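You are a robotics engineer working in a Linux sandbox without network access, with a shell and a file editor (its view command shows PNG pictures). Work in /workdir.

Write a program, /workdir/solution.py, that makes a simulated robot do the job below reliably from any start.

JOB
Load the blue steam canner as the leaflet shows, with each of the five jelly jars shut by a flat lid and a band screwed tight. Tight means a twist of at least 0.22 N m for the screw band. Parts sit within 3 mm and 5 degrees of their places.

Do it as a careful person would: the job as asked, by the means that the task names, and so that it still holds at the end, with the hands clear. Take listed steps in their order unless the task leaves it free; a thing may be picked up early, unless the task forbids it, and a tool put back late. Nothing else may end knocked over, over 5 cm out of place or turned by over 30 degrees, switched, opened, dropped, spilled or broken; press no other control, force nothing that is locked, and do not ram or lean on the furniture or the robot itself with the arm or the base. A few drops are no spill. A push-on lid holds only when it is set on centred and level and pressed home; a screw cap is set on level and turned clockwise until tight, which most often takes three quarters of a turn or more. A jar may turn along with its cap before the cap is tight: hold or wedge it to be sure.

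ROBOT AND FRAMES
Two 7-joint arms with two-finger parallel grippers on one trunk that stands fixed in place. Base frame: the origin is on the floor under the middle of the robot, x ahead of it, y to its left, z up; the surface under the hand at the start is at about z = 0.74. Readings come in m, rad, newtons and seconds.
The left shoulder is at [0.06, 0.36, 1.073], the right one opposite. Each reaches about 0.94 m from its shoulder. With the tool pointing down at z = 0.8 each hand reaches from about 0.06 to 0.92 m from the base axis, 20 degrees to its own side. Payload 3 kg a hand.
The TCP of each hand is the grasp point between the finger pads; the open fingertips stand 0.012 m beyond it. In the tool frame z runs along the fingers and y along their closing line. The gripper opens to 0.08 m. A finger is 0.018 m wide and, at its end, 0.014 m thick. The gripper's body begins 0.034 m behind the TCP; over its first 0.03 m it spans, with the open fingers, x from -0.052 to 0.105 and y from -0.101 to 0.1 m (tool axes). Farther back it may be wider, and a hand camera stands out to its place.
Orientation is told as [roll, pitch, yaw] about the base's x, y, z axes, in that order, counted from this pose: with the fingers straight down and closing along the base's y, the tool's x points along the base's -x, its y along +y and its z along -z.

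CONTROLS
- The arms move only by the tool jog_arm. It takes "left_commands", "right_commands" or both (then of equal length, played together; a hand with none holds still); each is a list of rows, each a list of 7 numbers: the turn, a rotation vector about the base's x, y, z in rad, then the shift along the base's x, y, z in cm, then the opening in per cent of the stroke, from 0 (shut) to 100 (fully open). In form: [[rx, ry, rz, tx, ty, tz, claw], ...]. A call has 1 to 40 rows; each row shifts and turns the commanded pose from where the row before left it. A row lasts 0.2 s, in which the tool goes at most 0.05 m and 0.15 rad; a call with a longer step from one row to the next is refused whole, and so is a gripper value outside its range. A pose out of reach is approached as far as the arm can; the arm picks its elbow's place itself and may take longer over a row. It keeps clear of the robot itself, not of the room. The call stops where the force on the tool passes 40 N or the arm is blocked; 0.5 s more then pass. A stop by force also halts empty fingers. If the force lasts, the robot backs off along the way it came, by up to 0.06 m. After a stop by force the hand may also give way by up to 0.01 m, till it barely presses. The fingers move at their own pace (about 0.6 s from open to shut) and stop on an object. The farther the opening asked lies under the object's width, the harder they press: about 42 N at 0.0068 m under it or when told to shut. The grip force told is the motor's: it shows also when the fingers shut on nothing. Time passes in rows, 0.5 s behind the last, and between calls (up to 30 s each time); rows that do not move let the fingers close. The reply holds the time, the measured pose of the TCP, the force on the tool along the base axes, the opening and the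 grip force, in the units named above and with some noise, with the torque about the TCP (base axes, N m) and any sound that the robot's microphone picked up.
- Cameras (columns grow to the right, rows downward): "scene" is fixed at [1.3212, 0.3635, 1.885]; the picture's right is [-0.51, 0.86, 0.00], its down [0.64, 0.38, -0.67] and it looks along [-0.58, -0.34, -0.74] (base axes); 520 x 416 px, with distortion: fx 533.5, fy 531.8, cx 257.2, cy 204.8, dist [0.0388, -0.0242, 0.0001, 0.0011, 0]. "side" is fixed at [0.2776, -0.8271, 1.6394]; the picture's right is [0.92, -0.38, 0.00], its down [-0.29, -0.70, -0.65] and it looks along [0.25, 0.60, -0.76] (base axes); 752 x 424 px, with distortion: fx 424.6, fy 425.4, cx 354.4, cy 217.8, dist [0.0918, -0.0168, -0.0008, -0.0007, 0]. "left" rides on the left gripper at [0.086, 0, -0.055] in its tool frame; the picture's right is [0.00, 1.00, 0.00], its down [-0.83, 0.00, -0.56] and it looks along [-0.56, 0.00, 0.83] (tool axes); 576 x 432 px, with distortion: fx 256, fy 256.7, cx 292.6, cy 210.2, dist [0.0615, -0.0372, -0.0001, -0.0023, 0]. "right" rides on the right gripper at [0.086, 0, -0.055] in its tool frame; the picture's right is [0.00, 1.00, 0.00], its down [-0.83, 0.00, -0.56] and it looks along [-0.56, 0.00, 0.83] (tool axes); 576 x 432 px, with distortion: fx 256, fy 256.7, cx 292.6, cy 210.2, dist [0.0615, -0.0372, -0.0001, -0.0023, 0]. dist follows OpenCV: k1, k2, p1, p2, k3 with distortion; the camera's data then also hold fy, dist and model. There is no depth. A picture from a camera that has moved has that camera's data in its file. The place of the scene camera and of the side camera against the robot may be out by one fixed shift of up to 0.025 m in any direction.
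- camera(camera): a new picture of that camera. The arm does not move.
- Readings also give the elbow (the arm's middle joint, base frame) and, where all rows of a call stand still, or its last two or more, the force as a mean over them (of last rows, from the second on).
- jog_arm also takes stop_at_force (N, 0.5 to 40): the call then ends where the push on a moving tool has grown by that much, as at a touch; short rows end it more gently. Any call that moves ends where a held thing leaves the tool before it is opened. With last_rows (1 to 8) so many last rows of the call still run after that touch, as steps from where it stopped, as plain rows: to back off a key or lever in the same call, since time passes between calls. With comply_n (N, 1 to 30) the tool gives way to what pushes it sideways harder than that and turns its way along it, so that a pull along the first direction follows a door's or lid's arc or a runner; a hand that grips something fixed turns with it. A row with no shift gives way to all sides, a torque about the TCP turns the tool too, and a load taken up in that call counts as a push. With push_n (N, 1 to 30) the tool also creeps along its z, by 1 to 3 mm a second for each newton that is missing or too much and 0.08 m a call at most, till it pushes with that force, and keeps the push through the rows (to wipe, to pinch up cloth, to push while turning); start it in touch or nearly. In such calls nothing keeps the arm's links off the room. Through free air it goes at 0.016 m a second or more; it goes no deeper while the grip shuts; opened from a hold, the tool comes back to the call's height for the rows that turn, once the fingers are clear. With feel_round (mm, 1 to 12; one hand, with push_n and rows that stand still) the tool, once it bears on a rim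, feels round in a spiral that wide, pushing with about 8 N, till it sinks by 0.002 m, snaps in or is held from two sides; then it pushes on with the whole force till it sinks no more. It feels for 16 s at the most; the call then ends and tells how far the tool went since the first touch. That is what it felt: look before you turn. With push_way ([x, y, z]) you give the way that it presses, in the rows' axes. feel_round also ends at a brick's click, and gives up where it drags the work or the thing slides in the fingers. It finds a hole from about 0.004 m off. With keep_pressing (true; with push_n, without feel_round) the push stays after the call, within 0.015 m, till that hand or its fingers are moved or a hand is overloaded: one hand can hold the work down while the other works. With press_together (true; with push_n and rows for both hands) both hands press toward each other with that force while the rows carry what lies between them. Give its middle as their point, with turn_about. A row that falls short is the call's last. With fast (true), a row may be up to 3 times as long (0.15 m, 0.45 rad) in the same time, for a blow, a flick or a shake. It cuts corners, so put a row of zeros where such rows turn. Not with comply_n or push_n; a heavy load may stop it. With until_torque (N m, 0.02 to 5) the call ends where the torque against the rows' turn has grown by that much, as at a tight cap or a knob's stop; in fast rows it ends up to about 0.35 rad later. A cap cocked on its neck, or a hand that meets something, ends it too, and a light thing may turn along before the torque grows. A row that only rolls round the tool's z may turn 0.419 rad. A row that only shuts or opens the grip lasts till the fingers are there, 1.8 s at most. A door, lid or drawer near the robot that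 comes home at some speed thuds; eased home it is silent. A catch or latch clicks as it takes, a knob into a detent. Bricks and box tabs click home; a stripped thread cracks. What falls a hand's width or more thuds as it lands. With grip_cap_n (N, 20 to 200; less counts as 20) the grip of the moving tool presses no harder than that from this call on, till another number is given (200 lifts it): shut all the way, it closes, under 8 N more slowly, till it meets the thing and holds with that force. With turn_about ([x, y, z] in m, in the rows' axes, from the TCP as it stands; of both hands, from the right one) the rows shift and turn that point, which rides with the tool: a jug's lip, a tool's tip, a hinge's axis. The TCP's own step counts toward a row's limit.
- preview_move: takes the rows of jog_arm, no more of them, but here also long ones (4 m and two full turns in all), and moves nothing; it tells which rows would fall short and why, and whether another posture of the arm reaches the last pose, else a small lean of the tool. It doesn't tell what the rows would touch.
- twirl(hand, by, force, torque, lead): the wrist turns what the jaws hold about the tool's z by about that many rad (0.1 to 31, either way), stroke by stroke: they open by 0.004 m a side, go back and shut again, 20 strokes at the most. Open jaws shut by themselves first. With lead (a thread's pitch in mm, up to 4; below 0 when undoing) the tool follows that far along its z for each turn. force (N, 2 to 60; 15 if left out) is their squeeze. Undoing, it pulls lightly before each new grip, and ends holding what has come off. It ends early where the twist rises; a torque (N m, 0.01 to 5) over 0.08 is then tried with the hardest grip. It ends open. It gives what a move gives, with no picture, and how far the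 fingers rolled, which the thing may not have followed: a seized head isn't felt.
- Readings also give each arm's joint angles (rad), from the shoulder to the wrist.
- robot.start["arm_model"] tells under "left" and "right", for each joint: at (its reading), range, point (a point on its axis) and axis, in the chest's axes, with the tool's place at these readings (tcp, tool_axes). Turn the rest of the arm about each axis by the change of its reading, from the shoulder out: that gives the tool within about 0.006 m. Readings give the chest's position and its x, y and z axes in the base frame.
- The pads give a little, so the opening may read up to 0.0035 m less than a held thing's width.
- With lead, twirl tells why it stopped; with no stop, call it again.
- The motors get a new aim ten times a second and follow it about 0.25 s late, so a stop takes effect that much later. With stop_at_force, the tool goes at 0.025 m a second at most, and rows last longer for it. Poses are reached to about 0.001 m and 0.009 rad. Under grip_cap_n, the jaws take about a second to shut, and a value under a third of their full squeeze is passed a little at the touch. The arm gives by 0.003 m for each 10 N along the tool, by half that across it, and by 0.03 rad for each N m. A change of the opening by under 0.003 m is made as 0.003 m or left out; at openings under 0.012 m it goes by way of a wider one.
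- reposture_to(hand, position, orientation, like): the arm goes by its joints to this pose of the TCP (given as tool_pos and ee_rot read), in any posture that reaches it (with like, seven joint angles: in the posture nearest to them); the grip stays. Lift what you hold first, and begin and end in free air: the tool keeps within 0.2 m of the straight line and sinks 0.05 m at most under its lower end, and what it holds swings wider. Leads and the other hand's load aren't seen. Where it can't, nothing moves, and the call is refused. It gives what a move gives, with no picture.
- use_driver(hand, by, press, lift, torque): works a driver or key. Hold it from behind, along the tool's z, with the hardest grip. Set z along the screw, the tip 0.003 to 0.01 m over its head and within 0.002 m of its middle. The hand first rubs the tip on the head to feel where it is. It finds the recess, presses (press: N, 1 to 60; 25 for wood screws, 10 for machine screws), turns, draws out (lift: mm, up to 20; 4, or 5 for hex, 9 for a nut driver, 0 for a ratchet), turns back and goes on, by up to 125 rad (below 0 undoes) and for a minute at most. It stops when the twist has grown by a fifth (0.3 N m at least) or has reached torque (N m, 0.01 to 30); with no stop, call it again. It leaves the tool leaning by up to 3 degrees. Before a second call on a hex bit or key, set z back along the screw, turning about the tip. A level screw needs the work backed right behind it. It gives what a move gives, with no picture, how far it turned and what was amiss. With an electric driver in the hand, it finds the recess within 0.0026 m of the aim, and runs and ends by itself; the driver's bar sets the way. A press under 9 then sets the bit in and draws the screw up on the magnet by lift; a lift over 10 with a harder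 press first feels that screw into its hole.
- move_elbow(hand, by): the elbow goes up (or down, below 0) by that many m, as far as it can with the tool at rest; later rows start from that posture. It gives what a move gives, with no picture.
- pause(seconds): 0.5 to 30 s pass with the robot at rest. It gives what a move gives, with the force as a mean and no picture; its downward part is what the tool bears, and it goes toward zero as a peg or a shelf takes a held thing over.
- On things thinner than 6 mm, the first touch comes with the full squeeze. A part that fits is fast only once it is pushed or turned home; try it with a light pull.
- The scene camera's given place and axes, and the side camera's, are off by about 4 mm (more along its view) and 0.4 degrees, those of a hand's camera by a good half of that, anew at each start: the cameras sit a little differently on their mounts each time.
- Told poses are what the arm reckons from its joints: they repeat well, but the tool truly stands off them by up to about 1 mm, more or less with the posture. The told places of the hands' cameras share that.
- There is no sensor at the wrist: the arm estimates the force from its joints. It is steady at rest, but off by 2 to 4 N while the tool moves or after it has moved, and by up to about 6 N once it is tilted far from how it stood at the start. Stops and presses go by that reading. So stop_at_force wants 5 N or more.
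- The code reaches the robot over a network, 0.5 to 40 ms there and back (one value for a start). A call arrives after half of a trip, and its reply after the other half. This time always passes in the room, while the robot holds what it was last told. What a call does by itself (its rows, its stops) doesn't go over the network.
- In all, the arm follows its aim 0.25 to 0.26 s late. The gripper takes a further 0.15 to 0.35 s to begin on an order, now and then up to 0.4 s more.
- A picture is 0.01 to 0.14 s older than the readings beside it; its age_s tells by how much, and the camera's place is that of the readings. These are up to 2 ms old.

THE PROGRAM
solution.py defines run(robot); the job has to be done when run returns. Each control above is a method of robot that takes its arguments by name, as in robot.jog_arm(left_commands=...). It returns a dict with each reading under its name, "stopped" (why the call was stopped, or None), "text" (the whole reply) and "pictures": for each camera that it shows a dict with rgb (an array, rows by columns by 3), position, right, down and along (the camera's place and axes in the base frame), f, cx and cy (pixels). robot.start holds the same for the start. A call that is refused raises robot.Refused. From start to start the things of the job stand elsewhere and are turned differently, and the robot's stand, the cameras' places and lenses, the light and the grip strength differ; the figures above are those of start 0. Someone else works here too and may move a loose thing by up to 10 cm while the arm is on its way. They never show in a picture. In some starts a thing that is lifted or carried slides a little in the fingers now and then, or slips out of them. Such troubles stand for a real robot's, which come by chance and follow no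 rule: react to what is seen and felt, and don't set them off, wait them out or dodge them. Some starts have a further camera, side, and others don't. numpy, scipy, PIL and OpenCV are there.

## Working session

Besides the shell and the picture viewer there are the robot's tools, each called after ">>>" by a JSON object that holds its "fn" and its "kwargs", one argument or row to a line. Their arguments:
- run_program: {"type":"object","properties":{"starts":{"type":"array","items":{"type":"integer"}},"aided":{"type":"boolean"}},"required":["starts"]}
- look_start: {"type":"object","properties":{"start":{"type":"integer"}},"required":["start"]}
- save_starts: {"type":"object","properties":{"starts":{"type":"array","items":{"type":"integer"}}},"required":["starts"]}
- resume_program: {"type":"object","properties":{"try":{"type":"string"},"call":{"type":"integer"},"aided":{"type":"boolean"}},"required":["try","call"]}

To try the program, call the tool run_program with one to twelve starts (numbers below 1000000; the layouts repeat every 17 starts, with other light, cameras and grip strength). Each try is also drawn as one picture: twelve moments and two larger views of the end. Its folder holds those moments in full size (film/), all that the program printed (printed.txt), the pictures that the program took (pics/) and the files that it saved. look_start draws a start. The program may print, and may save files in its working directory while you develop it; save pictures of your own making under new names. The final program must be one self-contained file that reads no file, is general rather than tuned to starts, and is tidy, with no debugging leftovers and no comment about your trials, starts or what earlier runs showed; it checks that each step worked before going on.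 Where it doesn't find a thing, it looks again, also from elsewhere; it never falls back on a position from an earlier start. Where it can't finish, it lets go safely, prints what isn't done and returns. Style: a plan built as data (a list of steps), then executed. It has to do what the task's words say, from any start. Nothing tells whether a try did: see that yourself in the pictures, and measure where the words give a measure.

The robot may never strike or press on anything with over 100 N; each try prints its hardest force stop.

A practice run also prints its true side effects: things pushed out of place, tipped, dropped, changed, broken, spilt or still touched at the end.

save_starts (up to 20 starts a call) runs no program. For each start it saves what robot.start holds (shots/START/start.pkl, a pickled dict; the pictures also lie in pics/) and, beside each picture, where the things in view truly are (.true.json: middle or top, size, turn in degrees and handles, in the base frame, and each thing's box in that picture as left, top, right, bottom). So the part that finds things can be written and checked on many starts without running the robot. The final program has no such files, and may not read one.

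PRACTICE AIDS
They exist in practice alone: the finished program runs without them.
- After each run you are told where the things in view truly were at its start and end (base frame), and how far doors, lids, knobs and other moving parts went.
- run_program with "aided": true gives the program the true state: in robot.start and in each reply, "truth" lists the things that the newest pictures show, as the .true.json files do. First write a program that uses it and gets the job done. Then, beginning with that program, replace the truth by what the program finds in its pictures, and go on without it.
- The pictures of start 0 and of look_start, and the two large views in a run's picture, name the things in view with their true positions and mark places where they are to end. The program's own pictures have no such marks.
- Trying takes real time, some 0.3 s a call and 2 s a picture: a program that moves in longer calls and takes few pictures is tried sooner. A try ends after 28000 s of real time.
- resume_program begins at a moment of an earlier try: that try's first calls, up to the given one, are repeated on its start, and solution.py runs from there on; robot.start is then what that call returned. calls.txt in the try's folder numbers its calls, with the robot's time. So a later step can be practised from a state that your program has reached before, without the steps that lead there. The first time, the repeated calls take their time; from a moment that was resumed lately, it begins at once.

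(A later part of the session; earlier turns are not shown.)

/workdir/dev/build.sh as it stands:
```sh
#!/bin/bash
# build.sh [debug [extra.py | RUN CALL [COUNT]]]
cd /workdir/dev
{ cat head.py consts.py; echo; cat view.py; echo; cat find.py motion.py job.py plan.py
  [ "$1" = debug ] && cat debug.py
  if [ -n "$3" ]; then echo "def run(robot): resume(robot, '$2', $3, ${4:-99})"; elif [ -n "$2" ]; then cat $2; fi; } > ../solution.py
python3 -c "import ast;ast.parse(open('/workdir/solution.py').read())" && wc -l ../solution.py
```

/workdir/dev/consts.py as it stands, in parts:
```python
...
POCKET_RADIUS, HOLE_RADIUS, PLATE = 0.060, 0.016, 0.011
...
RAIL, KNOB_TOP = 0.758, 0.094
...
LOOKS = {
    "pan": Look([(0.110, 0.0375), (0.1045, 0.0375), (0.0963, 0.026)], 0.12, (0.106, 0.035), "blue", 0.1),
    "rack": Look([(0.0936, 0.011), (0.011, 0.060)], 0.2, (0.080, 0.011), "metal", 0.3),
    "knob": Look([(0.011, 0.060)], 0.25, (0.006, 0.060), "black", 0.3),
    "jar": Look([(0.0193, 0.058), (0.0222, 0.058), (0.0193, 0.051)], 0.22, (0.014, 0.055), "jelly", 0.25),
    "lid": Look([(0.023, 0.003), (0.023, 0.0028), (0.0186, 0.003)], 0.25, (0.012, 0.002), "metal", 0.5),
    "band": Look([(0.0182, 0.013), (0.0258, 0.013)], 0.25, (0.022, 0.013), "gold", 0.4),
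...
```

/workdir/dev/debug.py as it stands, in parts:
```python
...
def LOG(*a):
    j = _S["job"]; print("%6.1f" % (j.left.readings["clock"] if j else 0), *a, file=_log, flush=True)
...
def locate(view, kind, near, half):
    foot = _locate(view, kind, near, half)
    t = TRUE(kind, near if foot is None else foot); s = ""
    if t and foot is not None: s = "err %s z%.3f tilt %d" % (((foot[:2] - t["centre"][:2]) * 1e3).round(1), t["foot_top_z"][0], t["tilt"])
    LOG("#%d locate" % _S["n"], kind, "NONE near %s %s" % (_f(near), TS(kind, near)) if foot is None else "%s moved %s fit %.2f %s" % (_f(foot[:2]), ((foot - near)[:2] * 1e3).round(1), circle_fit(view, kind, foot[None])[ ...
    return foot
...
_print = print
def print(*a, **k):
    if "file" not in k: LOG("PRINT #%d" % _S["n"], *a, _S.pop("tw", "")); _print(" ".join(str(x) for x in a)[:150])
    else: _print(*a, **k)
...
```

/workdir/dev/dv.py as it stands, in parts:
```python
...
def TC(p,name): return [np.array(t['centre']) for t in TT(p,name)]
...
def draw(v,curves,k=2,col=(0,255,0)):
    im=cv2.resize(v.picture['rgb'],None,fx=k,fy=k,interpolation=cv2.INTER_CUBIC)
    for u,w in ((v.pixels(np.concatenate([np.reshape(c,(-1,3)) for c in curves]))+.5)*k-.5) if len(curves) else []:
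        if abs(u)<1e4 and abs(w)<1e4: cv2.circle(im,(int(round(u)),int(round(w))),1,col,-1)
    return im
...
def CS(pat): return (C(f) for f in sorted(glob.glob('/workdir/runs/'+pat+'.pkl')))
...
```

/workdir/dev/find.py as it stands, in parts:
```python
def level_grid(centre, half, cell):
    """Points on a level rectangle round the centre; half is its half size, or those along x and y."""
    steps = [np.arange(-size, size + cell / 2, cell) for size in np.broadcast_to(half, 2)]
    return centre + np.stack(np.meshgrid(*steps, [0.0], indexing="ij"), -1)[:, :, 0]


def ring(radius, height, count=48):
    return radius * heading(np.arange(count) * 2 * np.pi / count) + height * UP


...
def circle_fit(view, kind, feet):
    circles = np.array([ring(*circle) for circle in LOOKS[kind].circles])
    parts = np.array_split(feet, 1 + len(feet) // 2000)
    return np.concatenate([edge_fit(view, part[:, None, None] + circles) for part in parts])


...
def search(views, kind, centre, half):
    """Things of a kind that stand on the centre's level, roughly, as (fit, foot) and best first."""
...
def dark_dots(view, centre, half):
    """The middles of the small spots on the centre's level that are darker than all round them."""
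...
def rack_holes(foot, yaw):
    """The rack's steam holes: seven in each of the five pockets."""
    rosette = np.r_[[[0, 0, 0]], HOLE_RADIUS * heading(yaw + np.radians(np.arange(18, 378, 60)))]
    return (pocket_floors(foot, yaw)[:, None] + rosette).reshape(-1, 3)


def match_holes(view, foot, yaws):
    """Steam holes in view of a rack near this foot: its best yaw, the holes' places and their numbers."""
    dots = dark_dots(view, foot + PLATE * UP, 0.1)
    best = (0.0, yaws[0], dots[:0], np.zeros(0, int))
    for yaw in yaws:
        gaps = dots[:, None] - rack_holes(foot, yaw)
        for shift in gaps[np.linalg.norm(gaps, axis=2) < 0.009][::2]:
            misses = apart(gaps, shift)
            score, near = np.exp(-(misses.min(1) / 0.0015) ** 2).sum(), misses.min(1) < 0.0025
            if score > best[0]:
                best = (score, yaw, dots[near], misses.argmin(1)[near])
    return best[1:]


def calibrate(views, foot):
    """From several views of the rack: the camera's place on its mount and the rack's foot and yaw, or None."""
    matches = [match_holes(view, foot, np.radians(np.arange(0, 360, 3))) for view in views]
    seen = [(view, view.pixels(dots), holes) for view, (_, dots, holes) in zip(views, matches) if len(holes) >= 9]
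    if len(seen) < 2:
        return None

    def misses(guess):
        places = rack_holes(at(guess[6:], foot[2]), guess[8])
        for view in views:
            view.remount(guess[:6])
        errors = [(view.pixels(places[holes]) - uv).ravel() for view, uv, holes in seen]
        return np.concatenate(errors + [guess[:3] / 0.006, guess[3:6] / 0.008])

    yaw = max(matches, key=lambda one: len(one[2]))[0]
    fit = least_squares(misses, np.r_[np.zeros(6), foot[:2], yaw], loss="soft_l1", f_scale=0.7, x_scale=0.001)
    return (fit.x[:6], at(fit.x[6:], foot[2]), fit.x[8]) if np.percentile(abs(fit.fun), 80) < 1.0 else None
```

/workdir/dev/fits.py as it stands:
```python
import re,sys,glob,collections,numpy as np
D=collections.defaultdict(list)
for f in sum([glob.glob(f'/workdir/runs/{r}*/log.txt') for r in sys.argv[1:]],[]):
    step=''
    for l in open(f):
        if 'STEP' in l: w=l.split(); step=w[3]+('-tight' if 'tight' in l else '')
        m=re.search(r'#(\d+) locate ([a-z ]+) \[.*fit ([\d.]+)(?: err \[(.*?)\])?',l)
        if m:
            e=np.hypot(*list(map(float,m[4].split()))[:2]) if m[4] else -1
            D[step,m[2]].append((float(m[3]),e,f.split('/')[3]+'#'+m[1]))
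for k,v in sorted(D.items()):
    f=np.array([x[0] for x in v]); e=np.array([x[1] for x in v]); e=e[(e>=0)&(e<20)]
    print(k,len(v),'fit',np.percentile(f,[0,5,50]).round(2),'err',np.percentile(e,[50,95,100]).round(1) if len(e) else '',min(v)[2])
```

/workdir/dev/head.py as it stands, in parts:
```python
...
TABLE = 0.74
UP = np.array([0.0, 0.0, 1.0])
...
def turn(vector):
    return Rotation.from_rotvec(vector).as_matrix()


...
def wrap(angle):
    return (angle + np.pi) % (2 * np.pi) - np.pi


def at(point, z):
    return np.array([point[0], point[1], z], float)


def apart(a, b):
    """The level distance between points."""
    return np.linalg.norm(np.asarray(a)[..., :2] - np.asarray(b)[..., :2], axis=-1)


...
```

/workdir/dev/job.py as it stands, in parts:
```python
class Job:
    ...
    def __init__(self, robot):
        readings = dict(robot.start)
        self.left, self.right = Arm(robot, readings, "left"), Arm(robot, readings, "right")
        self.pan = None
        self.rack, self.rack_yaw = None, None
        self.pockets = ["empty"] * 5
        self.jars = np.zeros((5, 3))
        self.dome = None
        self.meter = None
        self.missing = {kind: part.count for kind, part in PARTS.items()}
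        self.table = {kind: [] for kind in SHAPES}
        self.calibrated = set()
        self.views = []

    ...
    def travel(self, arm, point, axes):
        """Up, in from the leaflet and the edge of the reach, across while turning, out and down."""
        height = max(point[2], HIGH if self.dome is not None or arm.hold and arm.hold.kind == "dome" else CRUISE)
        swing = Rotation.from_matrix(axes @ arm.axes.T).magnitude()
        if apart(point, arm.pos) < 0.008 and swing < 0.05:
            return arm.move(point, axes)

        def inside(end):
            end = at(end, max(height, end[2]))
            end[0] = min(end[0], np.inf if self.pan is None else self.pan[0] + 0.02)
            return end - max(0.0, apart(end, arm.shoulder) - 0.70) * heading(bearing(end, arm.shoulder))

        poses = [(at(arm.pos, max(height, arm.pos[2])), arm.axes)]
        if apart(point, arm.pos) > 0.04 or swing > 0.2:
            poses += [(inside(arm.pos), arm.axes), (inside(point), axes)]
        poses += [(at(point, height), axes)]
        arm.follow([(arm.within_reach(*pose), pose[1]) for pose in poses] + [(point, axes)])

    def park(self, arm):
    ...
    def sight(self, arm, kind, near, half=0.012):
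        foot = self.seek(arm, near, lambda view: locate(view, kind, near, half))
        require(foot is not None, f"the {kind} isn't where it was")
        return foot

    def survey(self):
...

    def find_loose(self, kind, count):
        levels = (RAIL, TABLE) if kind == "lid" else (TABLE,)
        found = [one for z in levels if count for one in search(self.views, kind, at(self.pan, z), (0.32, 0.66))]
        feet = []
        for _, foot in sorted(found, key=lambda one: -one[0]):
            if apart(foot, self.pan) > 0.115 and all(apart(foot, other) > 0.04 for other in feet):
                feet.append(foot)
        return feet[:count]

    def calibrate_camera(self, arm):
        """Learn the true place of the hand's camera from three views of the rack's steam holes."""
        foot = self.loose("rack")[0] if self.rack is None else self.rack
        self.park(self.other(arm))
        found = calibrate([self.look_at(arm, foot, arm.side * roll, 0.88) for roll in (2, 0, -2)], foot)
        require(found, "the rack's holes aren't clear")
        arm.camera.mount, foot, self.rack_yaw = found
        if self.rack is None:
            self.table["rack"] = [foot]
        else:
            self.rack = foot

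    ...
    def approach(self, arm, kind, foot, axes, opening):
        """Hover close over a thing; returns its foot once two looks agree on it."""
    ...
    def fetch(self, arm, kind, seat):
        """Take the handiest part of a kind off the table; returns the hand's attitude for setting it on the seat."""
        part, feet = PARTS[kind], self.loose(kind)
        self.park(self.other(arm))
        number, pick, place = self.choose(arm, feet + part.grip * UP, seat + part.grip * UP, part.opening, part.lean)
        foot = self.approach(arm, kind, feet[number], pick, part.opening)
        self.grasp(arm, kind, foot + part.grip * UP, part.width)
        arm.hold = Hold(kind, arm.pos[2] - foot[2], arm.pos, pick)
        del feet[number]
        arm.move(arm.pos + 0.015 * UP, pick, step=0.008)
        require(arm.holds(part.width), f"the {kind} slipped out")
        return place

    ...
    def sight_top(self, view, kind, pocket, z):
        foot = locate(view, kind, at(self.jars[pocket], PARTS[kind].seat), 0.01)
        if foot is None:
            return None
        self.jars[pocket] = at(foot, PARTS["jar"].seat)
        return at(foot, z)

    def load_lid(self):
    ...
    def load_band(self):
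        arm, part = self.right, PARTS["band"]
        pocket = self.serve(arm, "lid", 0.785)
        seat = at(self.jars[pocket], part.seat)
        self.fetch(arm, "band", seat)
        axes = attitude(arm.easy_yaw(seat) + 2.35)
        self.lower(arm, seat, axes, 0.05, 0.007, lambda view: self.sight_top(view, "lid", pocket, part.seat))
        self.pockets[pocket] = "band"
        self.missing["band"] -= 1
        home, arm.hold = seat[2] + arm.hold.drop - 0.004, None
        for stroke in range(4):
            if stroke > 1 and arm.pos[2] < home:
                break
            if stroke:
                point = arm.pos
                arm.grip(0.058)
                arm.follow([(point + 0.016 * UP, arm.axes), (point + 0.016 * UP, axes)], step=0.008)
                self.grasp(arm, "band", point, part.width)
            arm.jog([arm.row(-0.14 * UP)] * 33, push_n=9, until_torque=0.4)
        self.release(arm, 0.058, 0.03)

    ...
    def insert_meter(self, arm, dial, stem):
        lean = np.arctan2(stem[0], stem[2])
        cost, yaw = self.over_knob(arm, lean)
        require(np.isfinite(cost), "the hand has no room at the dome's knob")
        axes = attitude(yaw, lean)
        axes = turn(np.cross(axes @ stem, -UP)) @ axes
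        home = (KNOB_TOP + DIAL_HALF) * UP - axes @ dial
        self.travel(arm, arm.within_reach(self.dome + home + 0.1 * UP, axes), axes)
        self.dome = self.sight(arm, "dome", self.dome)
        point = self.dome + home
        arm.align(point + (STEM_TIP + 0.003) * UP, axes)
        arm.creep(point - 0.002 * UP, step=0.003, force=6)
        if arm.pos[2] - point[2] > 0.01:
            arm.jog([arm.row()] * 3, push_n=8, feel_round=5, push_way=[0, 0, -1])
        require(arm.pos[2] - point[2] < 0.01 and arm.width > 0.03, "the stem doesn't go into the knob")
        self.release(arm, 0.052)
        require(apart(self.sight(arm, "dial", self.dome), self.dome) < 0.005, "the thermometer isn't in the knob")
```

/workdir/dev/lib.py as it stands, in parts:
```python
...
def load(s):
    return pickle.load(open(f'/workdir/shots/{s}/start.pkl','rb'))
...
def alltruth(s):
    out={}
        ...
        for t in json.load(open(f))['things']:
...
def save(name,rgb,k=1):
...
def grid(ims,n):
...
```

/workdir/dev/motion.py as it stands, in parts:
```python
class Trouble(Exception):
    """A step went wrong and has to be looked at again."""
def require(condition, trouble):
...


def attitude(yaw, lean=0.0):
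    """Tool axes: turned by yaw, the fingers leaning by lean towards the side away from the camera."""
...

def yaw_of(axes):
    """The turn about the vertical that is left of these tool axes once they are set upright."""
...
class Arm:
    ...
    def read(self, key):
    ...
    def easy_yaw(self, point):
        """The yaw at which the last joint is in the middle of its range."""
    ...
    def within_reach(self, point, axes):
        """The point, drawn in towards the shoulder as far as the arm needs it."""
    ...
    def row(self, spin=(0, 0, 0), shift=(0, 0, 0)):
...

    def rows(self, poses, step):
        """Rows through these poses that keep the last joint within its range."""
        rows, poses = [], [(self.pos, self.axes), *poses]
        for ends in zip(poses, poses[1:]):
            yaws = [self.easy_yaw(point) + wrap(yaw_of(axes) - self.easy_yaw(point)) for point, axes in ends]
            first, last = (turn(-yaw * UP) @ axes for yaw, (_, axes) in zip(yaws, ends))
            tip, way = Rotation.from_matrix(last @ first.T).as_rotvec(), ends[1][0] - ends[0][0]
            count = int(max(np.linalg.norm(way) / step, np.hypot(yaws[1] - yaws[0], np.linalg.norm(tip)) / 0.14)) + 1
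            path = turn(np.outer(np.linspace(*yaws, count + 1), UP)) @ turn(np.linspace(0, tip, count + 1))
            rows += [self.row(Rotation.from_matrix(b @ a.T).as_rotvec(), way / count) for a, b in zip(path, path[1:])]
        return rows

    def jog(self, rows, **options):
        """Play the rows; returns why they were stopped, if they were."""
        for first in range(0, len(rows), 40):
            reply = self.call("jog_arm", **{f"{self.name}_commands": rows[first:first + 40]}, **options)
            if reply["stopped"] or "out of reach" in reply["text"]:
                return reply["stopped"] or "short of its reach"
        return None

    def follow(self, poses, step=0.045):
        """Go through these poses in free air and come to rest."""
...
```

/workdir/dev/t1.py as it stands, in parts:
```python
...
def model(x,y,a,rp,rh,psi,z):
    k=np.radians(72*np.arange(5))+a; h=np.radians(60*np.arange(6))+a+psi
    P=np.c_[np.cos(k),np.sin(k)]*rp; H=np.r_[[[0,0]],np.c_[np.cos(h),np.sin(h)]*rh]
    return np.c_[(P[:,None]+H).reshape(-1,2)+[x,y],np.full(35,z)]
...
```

View /workdir/v/a.png

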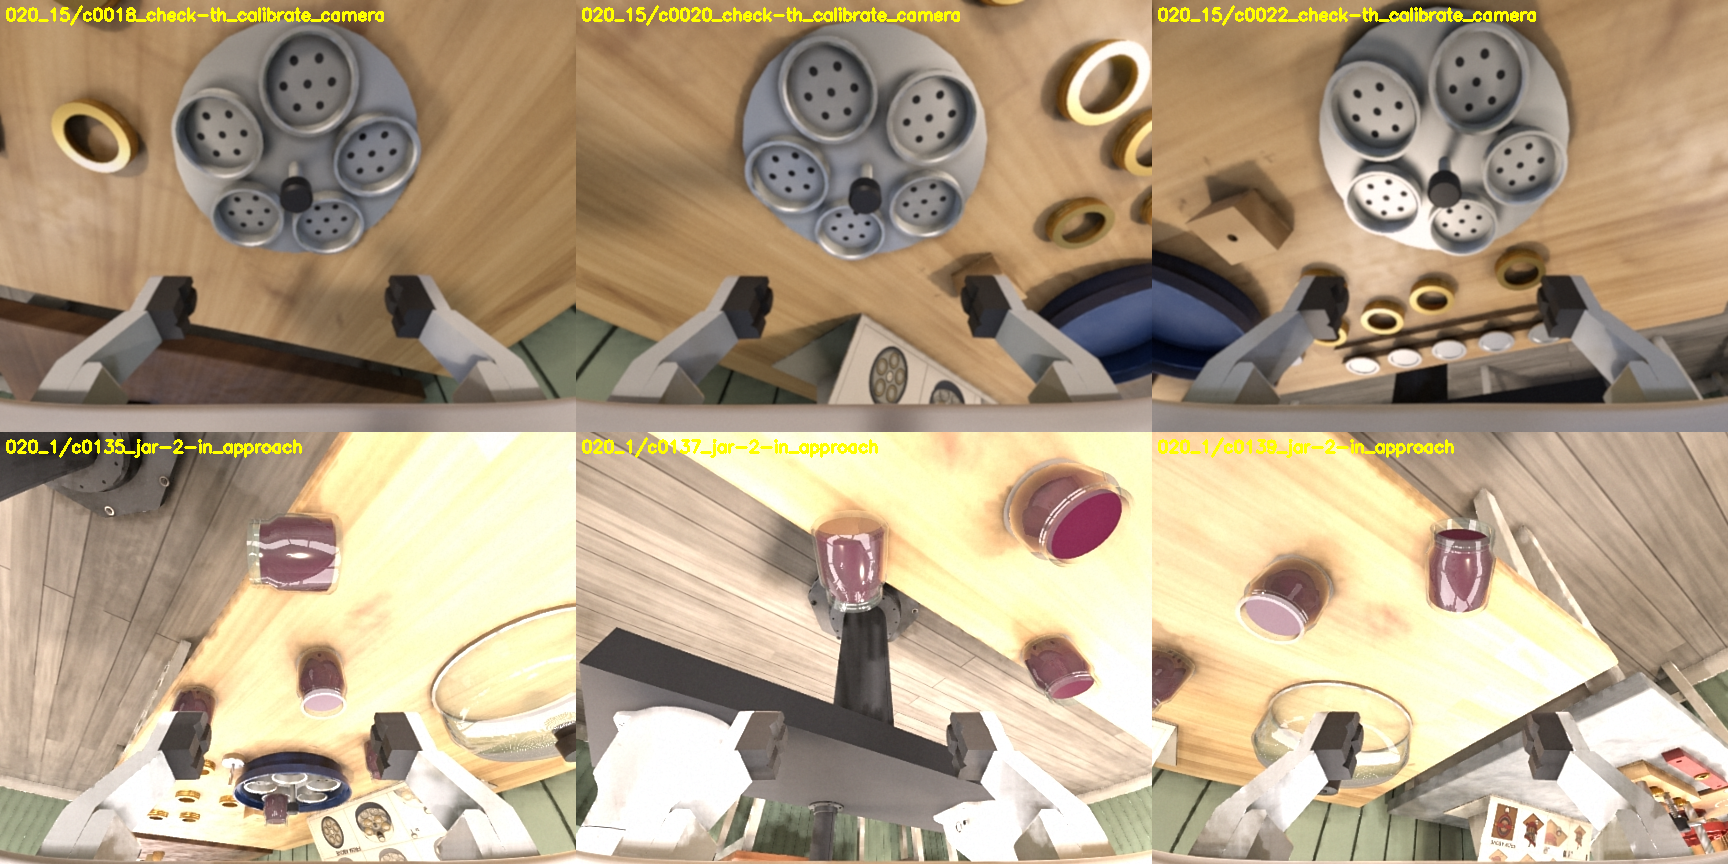

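```bash
cd /workdir; grep "find_loose \[rack" runs/020_start15/log.txt | cut -c1-200; python3 -c "
exec(open('dev/dv.py').read())
P=list(CS('020_start15/c00[12]*calib*'))
foot=np.array([0.767,-0.353,0.74])
for foot in (foot,):
  for p,v in P:
    y,d,h=match_holes(v,foot,np.radians(np.arange(0,360,3))); print(np.degrees(y),len(h),len(dark_dots(v,foot+PLATE*UP,.1)), (d-rack_holes(foot,y)[h]).mean(0))
  print(calibrate([v for p,v in P],foot))
"
```

```text
  27.0 #15 find_loose [rack 1] -> [[ 0.764 -0.352  0.74 ]] 
  94.6 #41 find_loose [rack 1] -> [[ 0.764 -0.352  0.74 ]] 
 160.7 #67 find_loose [rack 1] -> [[ 0.764 -0.352  0.74 ]] 
 225.8 #93 find_loose [rack 1] -> [[ 0.764 -0.352  0.74 ]] 
189.0 12 35 [-0.00158267 -0.00155308  0.        ]
306.0 12 34 [-0.00068651  0.00092631  0.        ]
248.99999999999997 19 37 [0.00347229 0.00081197 0.        ]
None
```

```bash
cd /workdir; python3 -c "
exec(open('dev/dv.py').read())
P=list(CS('020_start15/c00[12]*calib*'))
foot=np.array([0.767,-0.353,0.74]); ims=[]
for p,v in P:
    d=dark_dots(v,foot+PLATE*UP,.1); H=rack_holes(foot,np.radians(248))
    g=level_grid(foot+PLATE*UP,0.1,0.0004); im=v.read(v.picture['rgb'],g).copy()
    for q,c in ((d,(0,255,0)),(H,(255,0,0))):
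        for x in q: cv2.circle(im,(int((x[1]-g[0,0,1])/.0004),int((x[0]-g[0,0,0])/.0004)),2,c,-1)
    ims.append(im)
    M=apart(d[:,None],H); ok=M.min(1)<.007; A=np.linalg.lstsq(np.c_[(H[M.argmin(1)[ok]]-foot)[:,:2],np.ones(ok.sum())],(d[ok]-foot)[:,:2],rcond=None)[0]; print(A.round(4).ravel())
save('a',grid(ims,3),1)
"
```

```text
[ 0.97   -0.0005  0.0031  0.9694 -0.0016  0.0017]
[ 0.9719 -0.0034  0.0018  0.9723 -0.001  -0.0019]
[ 0.9716 -0.0023  0.0019  0.9728  0.0023  0.0004]
```

View /workdir/v/a.png

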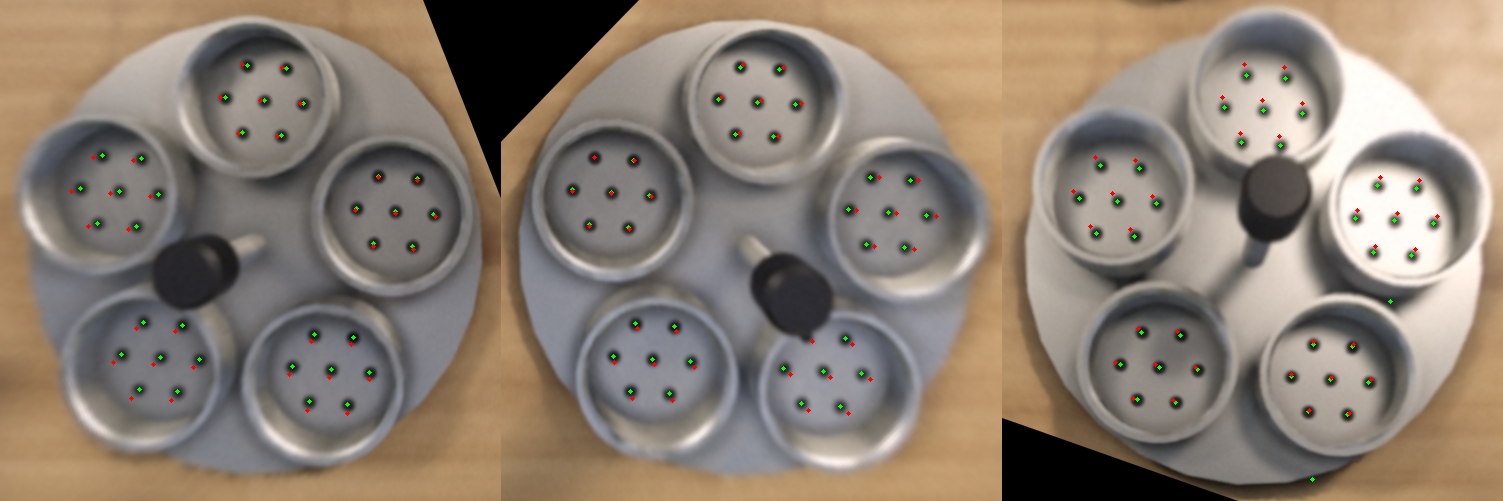

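```bash
cd /workdir/dev; python3 - <<'E'
def sub(f, a, b):
    s=open(f).read(); assert s.count(a)==1,(f,a,s.count(a)); open(f,'w').write(s.replace(a,b))
sub('find.py','def match_holes(view, foot, yaws):','def match_holes(view, foot, yaws, scales=(1.0,)):')
sub('find.py','''    for yaw in yaws:
        gaps = dots[:, None] - rack_holes(foot, yaw)
''','''    for yaw, scale in itertools.product(yaws, scales):
        gaps = dots[:, None] - foot - (rack_holes(foot, yaw) - foot) * (scale, scale, 1)
''')
sub('find.py','''    matches = [match_holes(view, foot, np.radians(np.arange(0, 360, 3))) for view in views]
''','''    yaws, scales = np.radians(np.arange(0, 360, 2)), np.linspace(0.955, 1.045, 5)
    matches = [match_holes(view, foot, yaws, scales) for view in views]
''')
E
cat > t22.py <<'E'
exec(open('/workdir/dev/dv.py').read())
import time
for r in sorted(glob.glob('/workdir/runs/020_*')+glob.glob('/workdir/runs/019_*')):
    r=os.path.basename(r); P=list(CS(r+'/*find-the_survey')); vs=[v for p,v in P]
    T=lib.alltruth(int(r.split('start')[1])); pan=[t['centre'] for t in T if 'pan' in t['name']][0]
    L=np.array([t['centre'] for t in T if 'sealing' in t['name']]); out=r[4:].ljust(8)
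    for z in (RAIL,TABLE):
        f=search(vs,'lid',at(pan,z),(.32,.66))
        out+=' | '+' '.join('%.0f'%(100*a) for a,b in f if apart(L,b).min()<.015)+' F '+' '.join('%.0f'%(100*a) for a,b in f if apart(L,b).min()>=.015 and apart(b,pan)>.115)[:12]
    for k,n in (('band',5),('jar',5),('dome',1),('rack',1)):
        f=[a for a,b in search(vs,k,at(pan,TABLE),(.32,.66)) if apart(b,pan)>.115]; out+=' |%s %s/%s'%(k[0],'%.0f'%(100*f[n-1]) if len(f)>=n else '--','%.0f'%(100*f[n]) if len(f)>n else '')
    C3=[v for p,v in CS(r+'/*check-th_calibrate_camera')][:3]; foot=search(vs,'rack',at(pan,TABLE),(.32,.66))[0][1]; t=time.time(); c=calibrate(C3,foot)
    print(out, c and (c[0][:3]*1e3).round(1), '%.1fs'%(time.time()-t))
E
python3 t22.py
```

```text
start0   | 31 31 30 28 27 F 19 18 18 17  | 22 22 21 21 F 25 19 17 16  |b 36/ |j 29/ |d 37/12 |r 28/13 [2.5 0.  1.9] 2.3s
start1   | 32 32 31 30 28 F 20 18 17 16  | 26 26 24 21 21 F 20 19 16 16  |b 36/13 |j 24/ |d 27/12 |r 17/ [-1.5  0.1  2.5] 1.6s
start2   | 30 29 29 28 27 F 17 17 15 15  | 25 24 21 21 20 F 15 15 14 14  |b 26/10 |j 26/ |d 21/ |r 23/ [-0.7  0.3 -1.3] 1.7s
start5   | 34 33 32 31 30 F 22 22 21 21  | 28 23 23 21 19 F 26 20 20 18  |b 34/ |j 22/ |d 33/15 |r 32/12 [-3.3 -1.5 -3.7] 2.3s
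start6   | 34 33 33 31 31 F 20 17 17 16  | 24 22 22 22 22 F 18 18 17 17  |b 32/ |j 22/ |d 30/12 |r 31/ [-0.7  0.   1.4] 2.4s
start7   | 29 29 29 28 27 F 18 17 17 17  | 22 19 18 18 17 F 22 17 16 16  |b 30/ |j 24/ |d 31/ |r 28/11 [-1.7 -2.5  0.9] 1.7s
start8   | 36 32 31 30 29 F 24 19 19 19  | 27 26 25 25 25 F 27 20 18 17  |b 39/ |j 23/ |d 32/ |r 32/14 [-0.5  1.4  0.7] 1.7s
start9   | 35 34 33 33 29 F 20 20 20 19  | 28 24 19 19 18 F 28 19 19 18  |b 38/ |j 28/ |d 31/ |r 32/13 [ 1.3 -2.7 -3.9] 2.6s
start1   | 33 31 31 31 27 F 19 19 16 15  | 26 25 22 22 21 F 21 17 17 17  |b 35/13 |j 24/ |d 27/13 |r 18/ [-1.5  0.   2.5] 2.3s
start10  | 33 32 31 28 27 F 21 19 18 18  | 21 21 21 21 F 25 22 19 17  |b 32/ |j 26/ |d 33/14 |r 22/20 [ 1.9 -2.4  1.8] 1.6s
start11  | 33 32 30 29 28 F 19 18 18 17  | 22 21 21 20 20 F 22 18 17 16  |b 32/ |j 29/ |d 30/11 |r 32/12 [-1.  -0.1  1.3] 1.7s
start12  | 28 28 26 26 26 F 19 17 16 15  | 25 25 25 24 F 23 22 18 16  |b 36/ |j 26/ |d 36/10 |r 20/12 None 2.0s
start13  | 32 30 29 26 25 F 19 16 16 16  | 26 21 21 20 19 F 16 15 15 14  |b 28/ |j 25/ |d 33/13 |r 25/17 [-0.4 -0.6  3. ] 2.4s
start14  | 32 31 28 27 27 F 19 17 16 15  | 24 23 22 22 F 24 20 15 14  |b 28/ |j 26/ |d 22/ |r 22/12 [ 3.6 -1.4  1.8] 2.4s
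start15  | 27 27 25 25 25 F 19 18 18 17  | 25 25 22 21 21 F 26 18 17 17  |b 28/ |j 25/ |d 24/10 |r 27/12 [ 0.8  2.4 -4.7] 2.2s
start16  | 31 31 31 30 30 F 26 21 20 19  | 26 22 21 21 21 F 31 20 18 18  |b 37/ |j 28/ |d 32/12 |r 29/15 [ 1.2  0.9 -0.8] 1.7s
start2   | 31 29 29 29 27 F 16 16 16 15  | 25 23 21 21 20 F 15 14 14 14  |b 27/10 |j 26/ |d 21/ |r 26/ [-0.7  0.2 -1.4] 1.8s
start3   | 28 28 28 28 27 F 22 19 18 17  | 25 23 23 23 20 F 20 17 15 15  |b 30/ |j 27/ |d 32/ |r 31/11 [1.1 0.2 1.2] 2.2s
```

```bash
cd /workdir; grep -e PRINT -e calibrate_camera runs/020_start12/log.txt | cut -c1-170; dev/lg 020_start3 1312 1325 200 | tail -n +2; ls runs/020_start3/state* | tail -2; grep -n "^131[2-7]\b" runs/020_start3/calls.txt | cut -c1-300; sed -n 1p runs/020_start3/calls.txt | cut -c1-200; python3 -c "
import sys; sys.path.insert(0,'dev'); import lib
m=lib.load(0)['arm_model']['right']; print(m['range'])"
```

```text
  59.7 PRINT #22 check the right camera: the rack's holes aren't clear 
 128.3 #48 calibrate_camera [right] ->  [2.5 0.7 3.2] [ 0.39 -0.06 -0.04] yaw 144.1 true [0.871, -0.561] z0.740 yaw 162 tilt 0
 190.7 #80 calibrate_camera [left] ->  [0.1 0.7 1.9] [0.19 0.03 0.02] yaw 211.6 true [0.759, -0.139] z0.744 yaw -130 tilt 0
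1860.4 #1316 locate dome NONE near [ 0.7092 -0.0385 0.768 ] true [0.709, -0.039] z0.768 yaw -149 tilt 0
1862.4 #1317 right [ 0.6751 -0.0538 0.977 ] ['right hand out of reach, approached as far as the arm can: row 7 (row 7: the arm is stretched; short by 0.002 m and 0.14 rad)']
1862.4 PRINT #1317 thermometer into the dome: the right arm was short of its reach 
1888.0 #1325 right reposture_to {'hand': 'right', 'position': [0.42, -0.42, 1.05], 'orientation': [0, 0, 0], 'like': [0.0, -0.55, 0.0, 2.7, 0.0, 1.0, 0.0]} [ 0.4199 -0.42 1.0499] yaw 0.00 F [0.1 1.5 0
runs/020_start3/state_1254.pkl
runs/020_start3/state_1278.pkl
1312:1312 1848.7 s camera
1313:1313 1850.7 s jog_arm
1314:1314 1855.4 s jog_arm
1315:1315 1860.4 s jog_arm
1316:1316 1860.4 s camera
1317:1317 1862.4 s jog_arm
1 3.2 s jog_arm
[[-2.86234, 2.86234], [-1.72788, 1.72788], [-2.86234, 2.86234], [0.10472, 3.03687], [-2.86234, 2.86234], [-0.57596, 3.12414], [-3.64774, 2.07694]]
```

```bash
cd /workdir; python3 -c "
exec(open('dev/dv.py').read())
ims=[]
for p,v in CS('020_start3/c1316*'):
    f=np.array([0.709,-0.039,0.768]); ims.append(draw(v,[f+ring(*c) for c in LOOKS['dome'].circles],1)); print(v.tcp, circle_fit(v,'dome',level_grid(f,.004,.001).reshape(-1,3)).max())
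for p,v in CS('020_start12/c00[12]*calib*'): ims.append(v.picture['rgb']); print(TC(p,'rack'))
save('a',grid(ims,4),1)
"
```

```text
[ 0.7078 -0.0365  0.9677] 0.08740944312960466
[array([ 0.871, -0.561,  0.771])]
[array([ 0.871, -0.561,  0.771])]
[array([ 0.871, -0.561,  0.771])]
```

View /workdir/v/a.png

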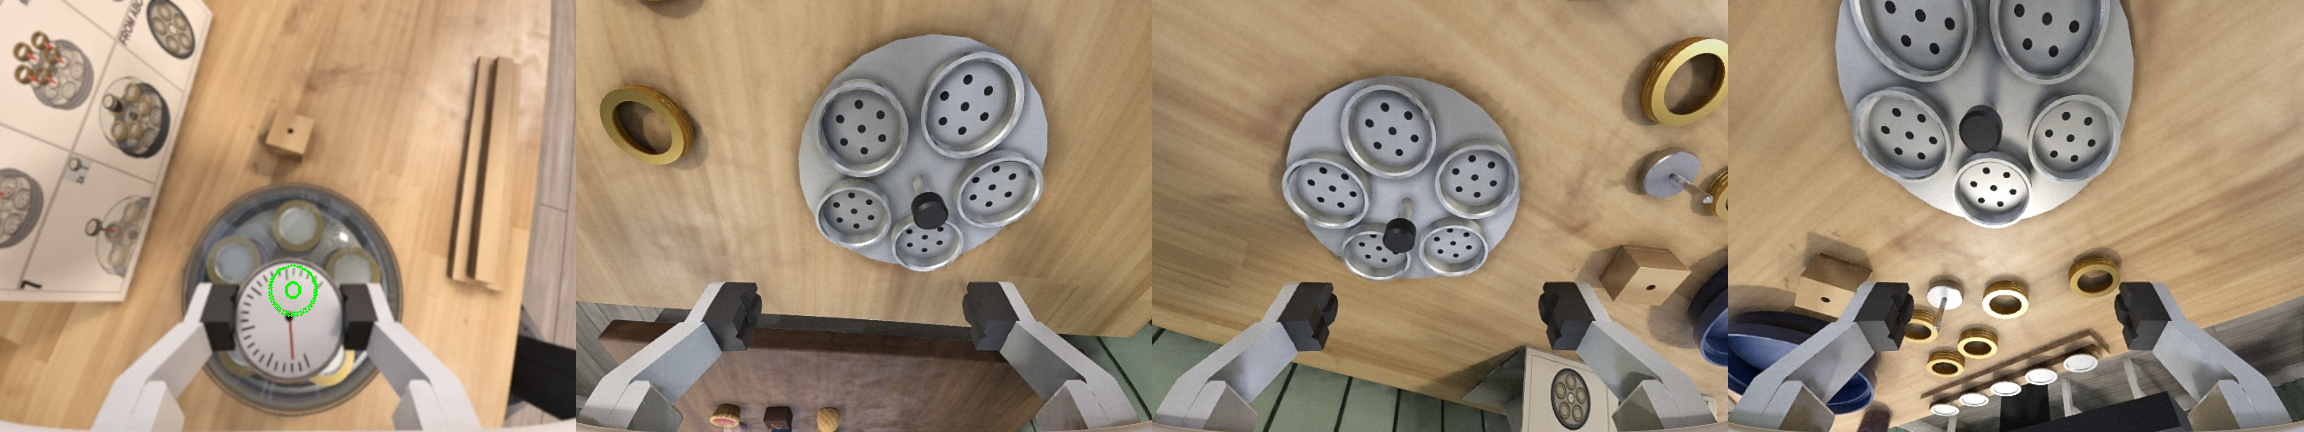

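```bash
cd /workdir/dev; cat > ed.py <<'E'
def sub(f, a, b):
    f='/workdir/dev/'+f; s=open(f).read(); assert s.count(a)==1,(f,a,s.count(a)); open(f,'w').write(s.replace(a,b))
def cut(f, a, b, new=''):
    f='/workdir/dev/'+f; s=open(f).read(); i=s.index(a); j=s.index(b,i) if b else len(s); open(f,'w').write(s[:i]+new+s[j:])
E
python3 - <<'E'
exec(open('/workdir/dev/dv.py').read())
r='020_start12'
vs=[v for p,v in CS(r+'/*find-the_survey')]; foot=search(vs,'rack',np.array([.76,-.14,.74]),(.32,.66))[0][1]; print(foot)
for p,v in CS(r+'/c00[12]*calib*'):
    y,d,h=match_holes(v,foot,np.radians(np.arange(0,360,2)),np.linspace(.955,1.045,5)); print(np.degrees(y),len(h),(d-rack_holes(foot,y)[h]).mean(0), locate(v,'rack',foot,.02))
E
```

```text
[ 0.864 -0.562  0.74 ]
144.0 34 [0.00255922 0.0039208  0.        ] [ 0.866875 -0.55825   0.74    ]
144.0 33 [ 0.00498093 -0.0024332   0.        ] [ 0.86925   -0.5643125  0.74     ]
144.0 20 [-0.00569199  0.00689094  0.        ] [ 0.8733125 -0.56       0.74     ]
```

```bash
cd /workdir/dev; python3 - <<'E'
exec(open('ed.py').read())
sub('find.py','''    matches = [match_holes(view, foot, yaws, scales) for view in views]
''','''    feet = [locate(view, "rack", foot, 0.02) for view in views]
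    matches = [match_holes(view, foot if own is None else own, yaws, scales) for view, own in zip(views, feet)]
''')
cut('motion.py','    def rows(self, poses, step):','    def jog(','''    def path(self, poses, step):
        """The hand's pose, then poses at most a row apart through the given ones, within the last joint's range."""
        path = [(self.pos, self.axes)]
        for pose in poses:
            ends = path[-1], pose
            yaws = [self.easy_yaw(point) + wrap(yaw_of(axes) - self.easy_yaw(point)) for point, axes in ends]
            first, last = (turn(-yaw * UP) @ axes for yaw, (_, axes) in zip(yaws, ends))
            tip, way = Rotation.from_matrix(last @ first.T).as_rotvec(), ends[1][0] - ends[0][0]
            count = int(max(np.linalg.norm(way) / step, np.hypot(yaws[1] - yaws[0], np.linalg.norm(tip)) / 0.139)) + 1
            path += [(ends[0][0] + share * way, turn(np.interp(share, (0, 1), yaws) * UP) @ turn(share * tip) @ first)
                     for share in np.arange(1, count + 1) / count]
        return path

    def rows(self, poses, step):
        path = self.path(poses, step)
        return [self.row(Rotation.from_matrix(b[1] @ a[1].T).as_rotvec(), b[0] - a[0]) for a, b in zip(path, path[1:])]

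''')
sub('job.py','''        arm.follow([(arm.within_reach(*pose), pose[1]) for pose in poses] + [(point, axes)])
''','''        path = arm.path([(arm.within_reach(*pose), pose[1]) for pose in poses], 0.044)[1:]
        arm.follow([(arm.within_reach(*pose), pose[1]) for pose in path] + [(point, axes)])
''')
sub('job.py','''        self.travel(arm, arm.within_reach(self.dome + home + 0.1 * UP, axes), axes)
        self.dome = self.sight(arm, "dome", self.dome)
        point = self.dome + home
''','''        viewing = attitude(yaw, max(lean, -0.2))
        self.travel(arm, arm.within_reach(self.dome + home + 0.1 * UP, viewing), viewing)
        self.dome = self.sight(arm, "dome", self.dome)
        point = self.dome + home
        self.travel(arm, arm.within_reach(point + 0.07 * UP, axes), axes)
''')
sub('job.py','''        for _, foot in sorted(found, key=lambda one: -one[0]):
''','''        for _, foot in sorted(found, key=lambda one: self.doubt(one[1]) - one[0]):
''')
sub('job.py','''    def find_loose(self, kind, count):
''','''    def doubt(self, foot):
        """How much speaks against a find: lids belong on their stand, and a close look may have shown nothing."""
        return 0.05 * (foot[2] < RAIL) + 0.1 * sum(np.linalg.norm(foot - other) < 0.012 for other in self.misses)

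    def find_loose(self, kind, count):
''')
sub('job.py','''        self.calibrated = set()
''','''        self.misses = []
''')
sub('job.py','''        require(foot is not None, f"the {kind} isn't where it was")
        return foot
''','''        if foot is None:
            self.misses.append(near)
            raise Trouble(f"the {kind} isn't where it was")
        return foot
''')
sub('job.py','''        require(found, "the rack's holes aren't clear")
''','''        if not found:
            self.misses.append(foot)
            raise Trouble("the rack's holes aren't clear")
''')
sub('plan.py','range(4)','range(6)')
E
python3 - <<'E'
exec(open('/workdir/dev/dv.py').read())
# would a close look take the thermometer for a lid?
for r in ('019_start5','019_start6','019_start7','019_start0','020_start11','020_start3'):
    o=[]
    for p,v in list(CS(r+'/*spot_meter'))[:4]:
        for c in TC(p,'thermo'):
            for z in (TABLE,RAIL):
                f=locate(v,'lid',at(c,z),.02); o.append('-' if f is None else '%.2f'%circle_fit(v,'lid',f[None])[0])
    print(r,' '.join(o))
E
python3 fits.py 0[12][90] 2>&1 | tail -12
```

```text
019_start5 0.39 0.48 0.37 0.46 0.34 0.36 0.37 0.36
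019_start6 
019_start7 0.31 0.34 0.25 0.29 0.34 0.39 0.37 0.47
019_start0 0.34 0.33 0.42 0.33 0.38 0.34 0.36 0.31
020_start11 0.30 0.34 0.30 0.34 0.34 0.40 0.30 0.34
020_start3 - - - - - - - 0.27
('band-tight', 'shut jar') 124 fit [0.46 0.52 0.62] err [0.8 1.4 1.9] 019_start7#550
('dome', 'dome') 26 fit [0.47 0.47 0.54] err [0.7 1.4 1.8] 019_start6#846
('dome', 'pan') 24 fit [0.12 0.12 0.25] err [1.1 2.7 4.4] 019_start6#839
('jar', 'jar') 221 fit [0.29 0.35 0.46] err [0.7 1.4 1.9] 020_start16#92
('jar', 'knob') 38 fit [0.28 0.34 0.44] err [0.8 1.6 1.9] 019_start8#137
('lid', 'jar') 59 fit [0.3  0.32 0.39] err [0.8 1.5 1.9] 019_start7#165
('lid', 'knob') 32 fit [0.26 0.28 0.41] err [0.9 1.6 1.8] 019_start2#261
('lid', 'lid') 177 fit [0.43 0.52 0.61] err [0.8 1.9 2.1] 020_start2#210
('rack', 'pan') 38 fit [0.39 0.42 0.46] err [1.  2.4 2.5] 019_start0#24
('rack', 'rack') 54 fit [0.29 0.41 0.5 ] err [0.9 2.1 2.2] 020_start12#56
('thermometer', 'dial') 4 fit [0.47 0.47 0.48] err [1.4 1.8 1.8] 019_start7#916
('thermometer', 'dome') 4 fit [0.43 0.43 0.47] err [0.8 1.2 1.2] 019_start5#855
```

```bash
cd /workdir/dev; python3 - <<'E'
exec(open('ed.py').read())
sub('job.py','''        if foot is None:
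            self.misses.append(near)
            raise Trouble(f"the {kind} isn't where it was")
        return foot
''','''        require(foot is not None, f"the {kind} isn't where it was")
        return foot
''')
sub('job.py','''        if not found:
            self.misses.append(foot)
            raise Trouble("the rack's holes aren't clear")
''','''        self.misses = [] if found else self.misses + [foot]
        require(found, "the rack's holes aren't clear")
''')
sub('job.py','''        foot = self.approach(arm, kind, feet[number], pick, part.opening)
''','''        self.misses.append(feet[number])
        foot = self.approach(arm, kind, feet.pop(number), pick, part.opening)
''')
sub('job.py','''        del feet[number]
''','''        self.misses = []
''')
sub('consts.py','(0.0186, 0.003)], 0.25','(0.0186, 0.003)], 0.3')
E
cat >> debug.py <<'E'
_run = run
def run(robot):
    try: _run(robot)
    except Exception:
        import traceback; LOG(traceback.format_exc()); _print("CRASH", traceback.format_exc()[-200:])
E
cd ..; dev/build.sh debug
```

```text
1276 ../solution.py
```

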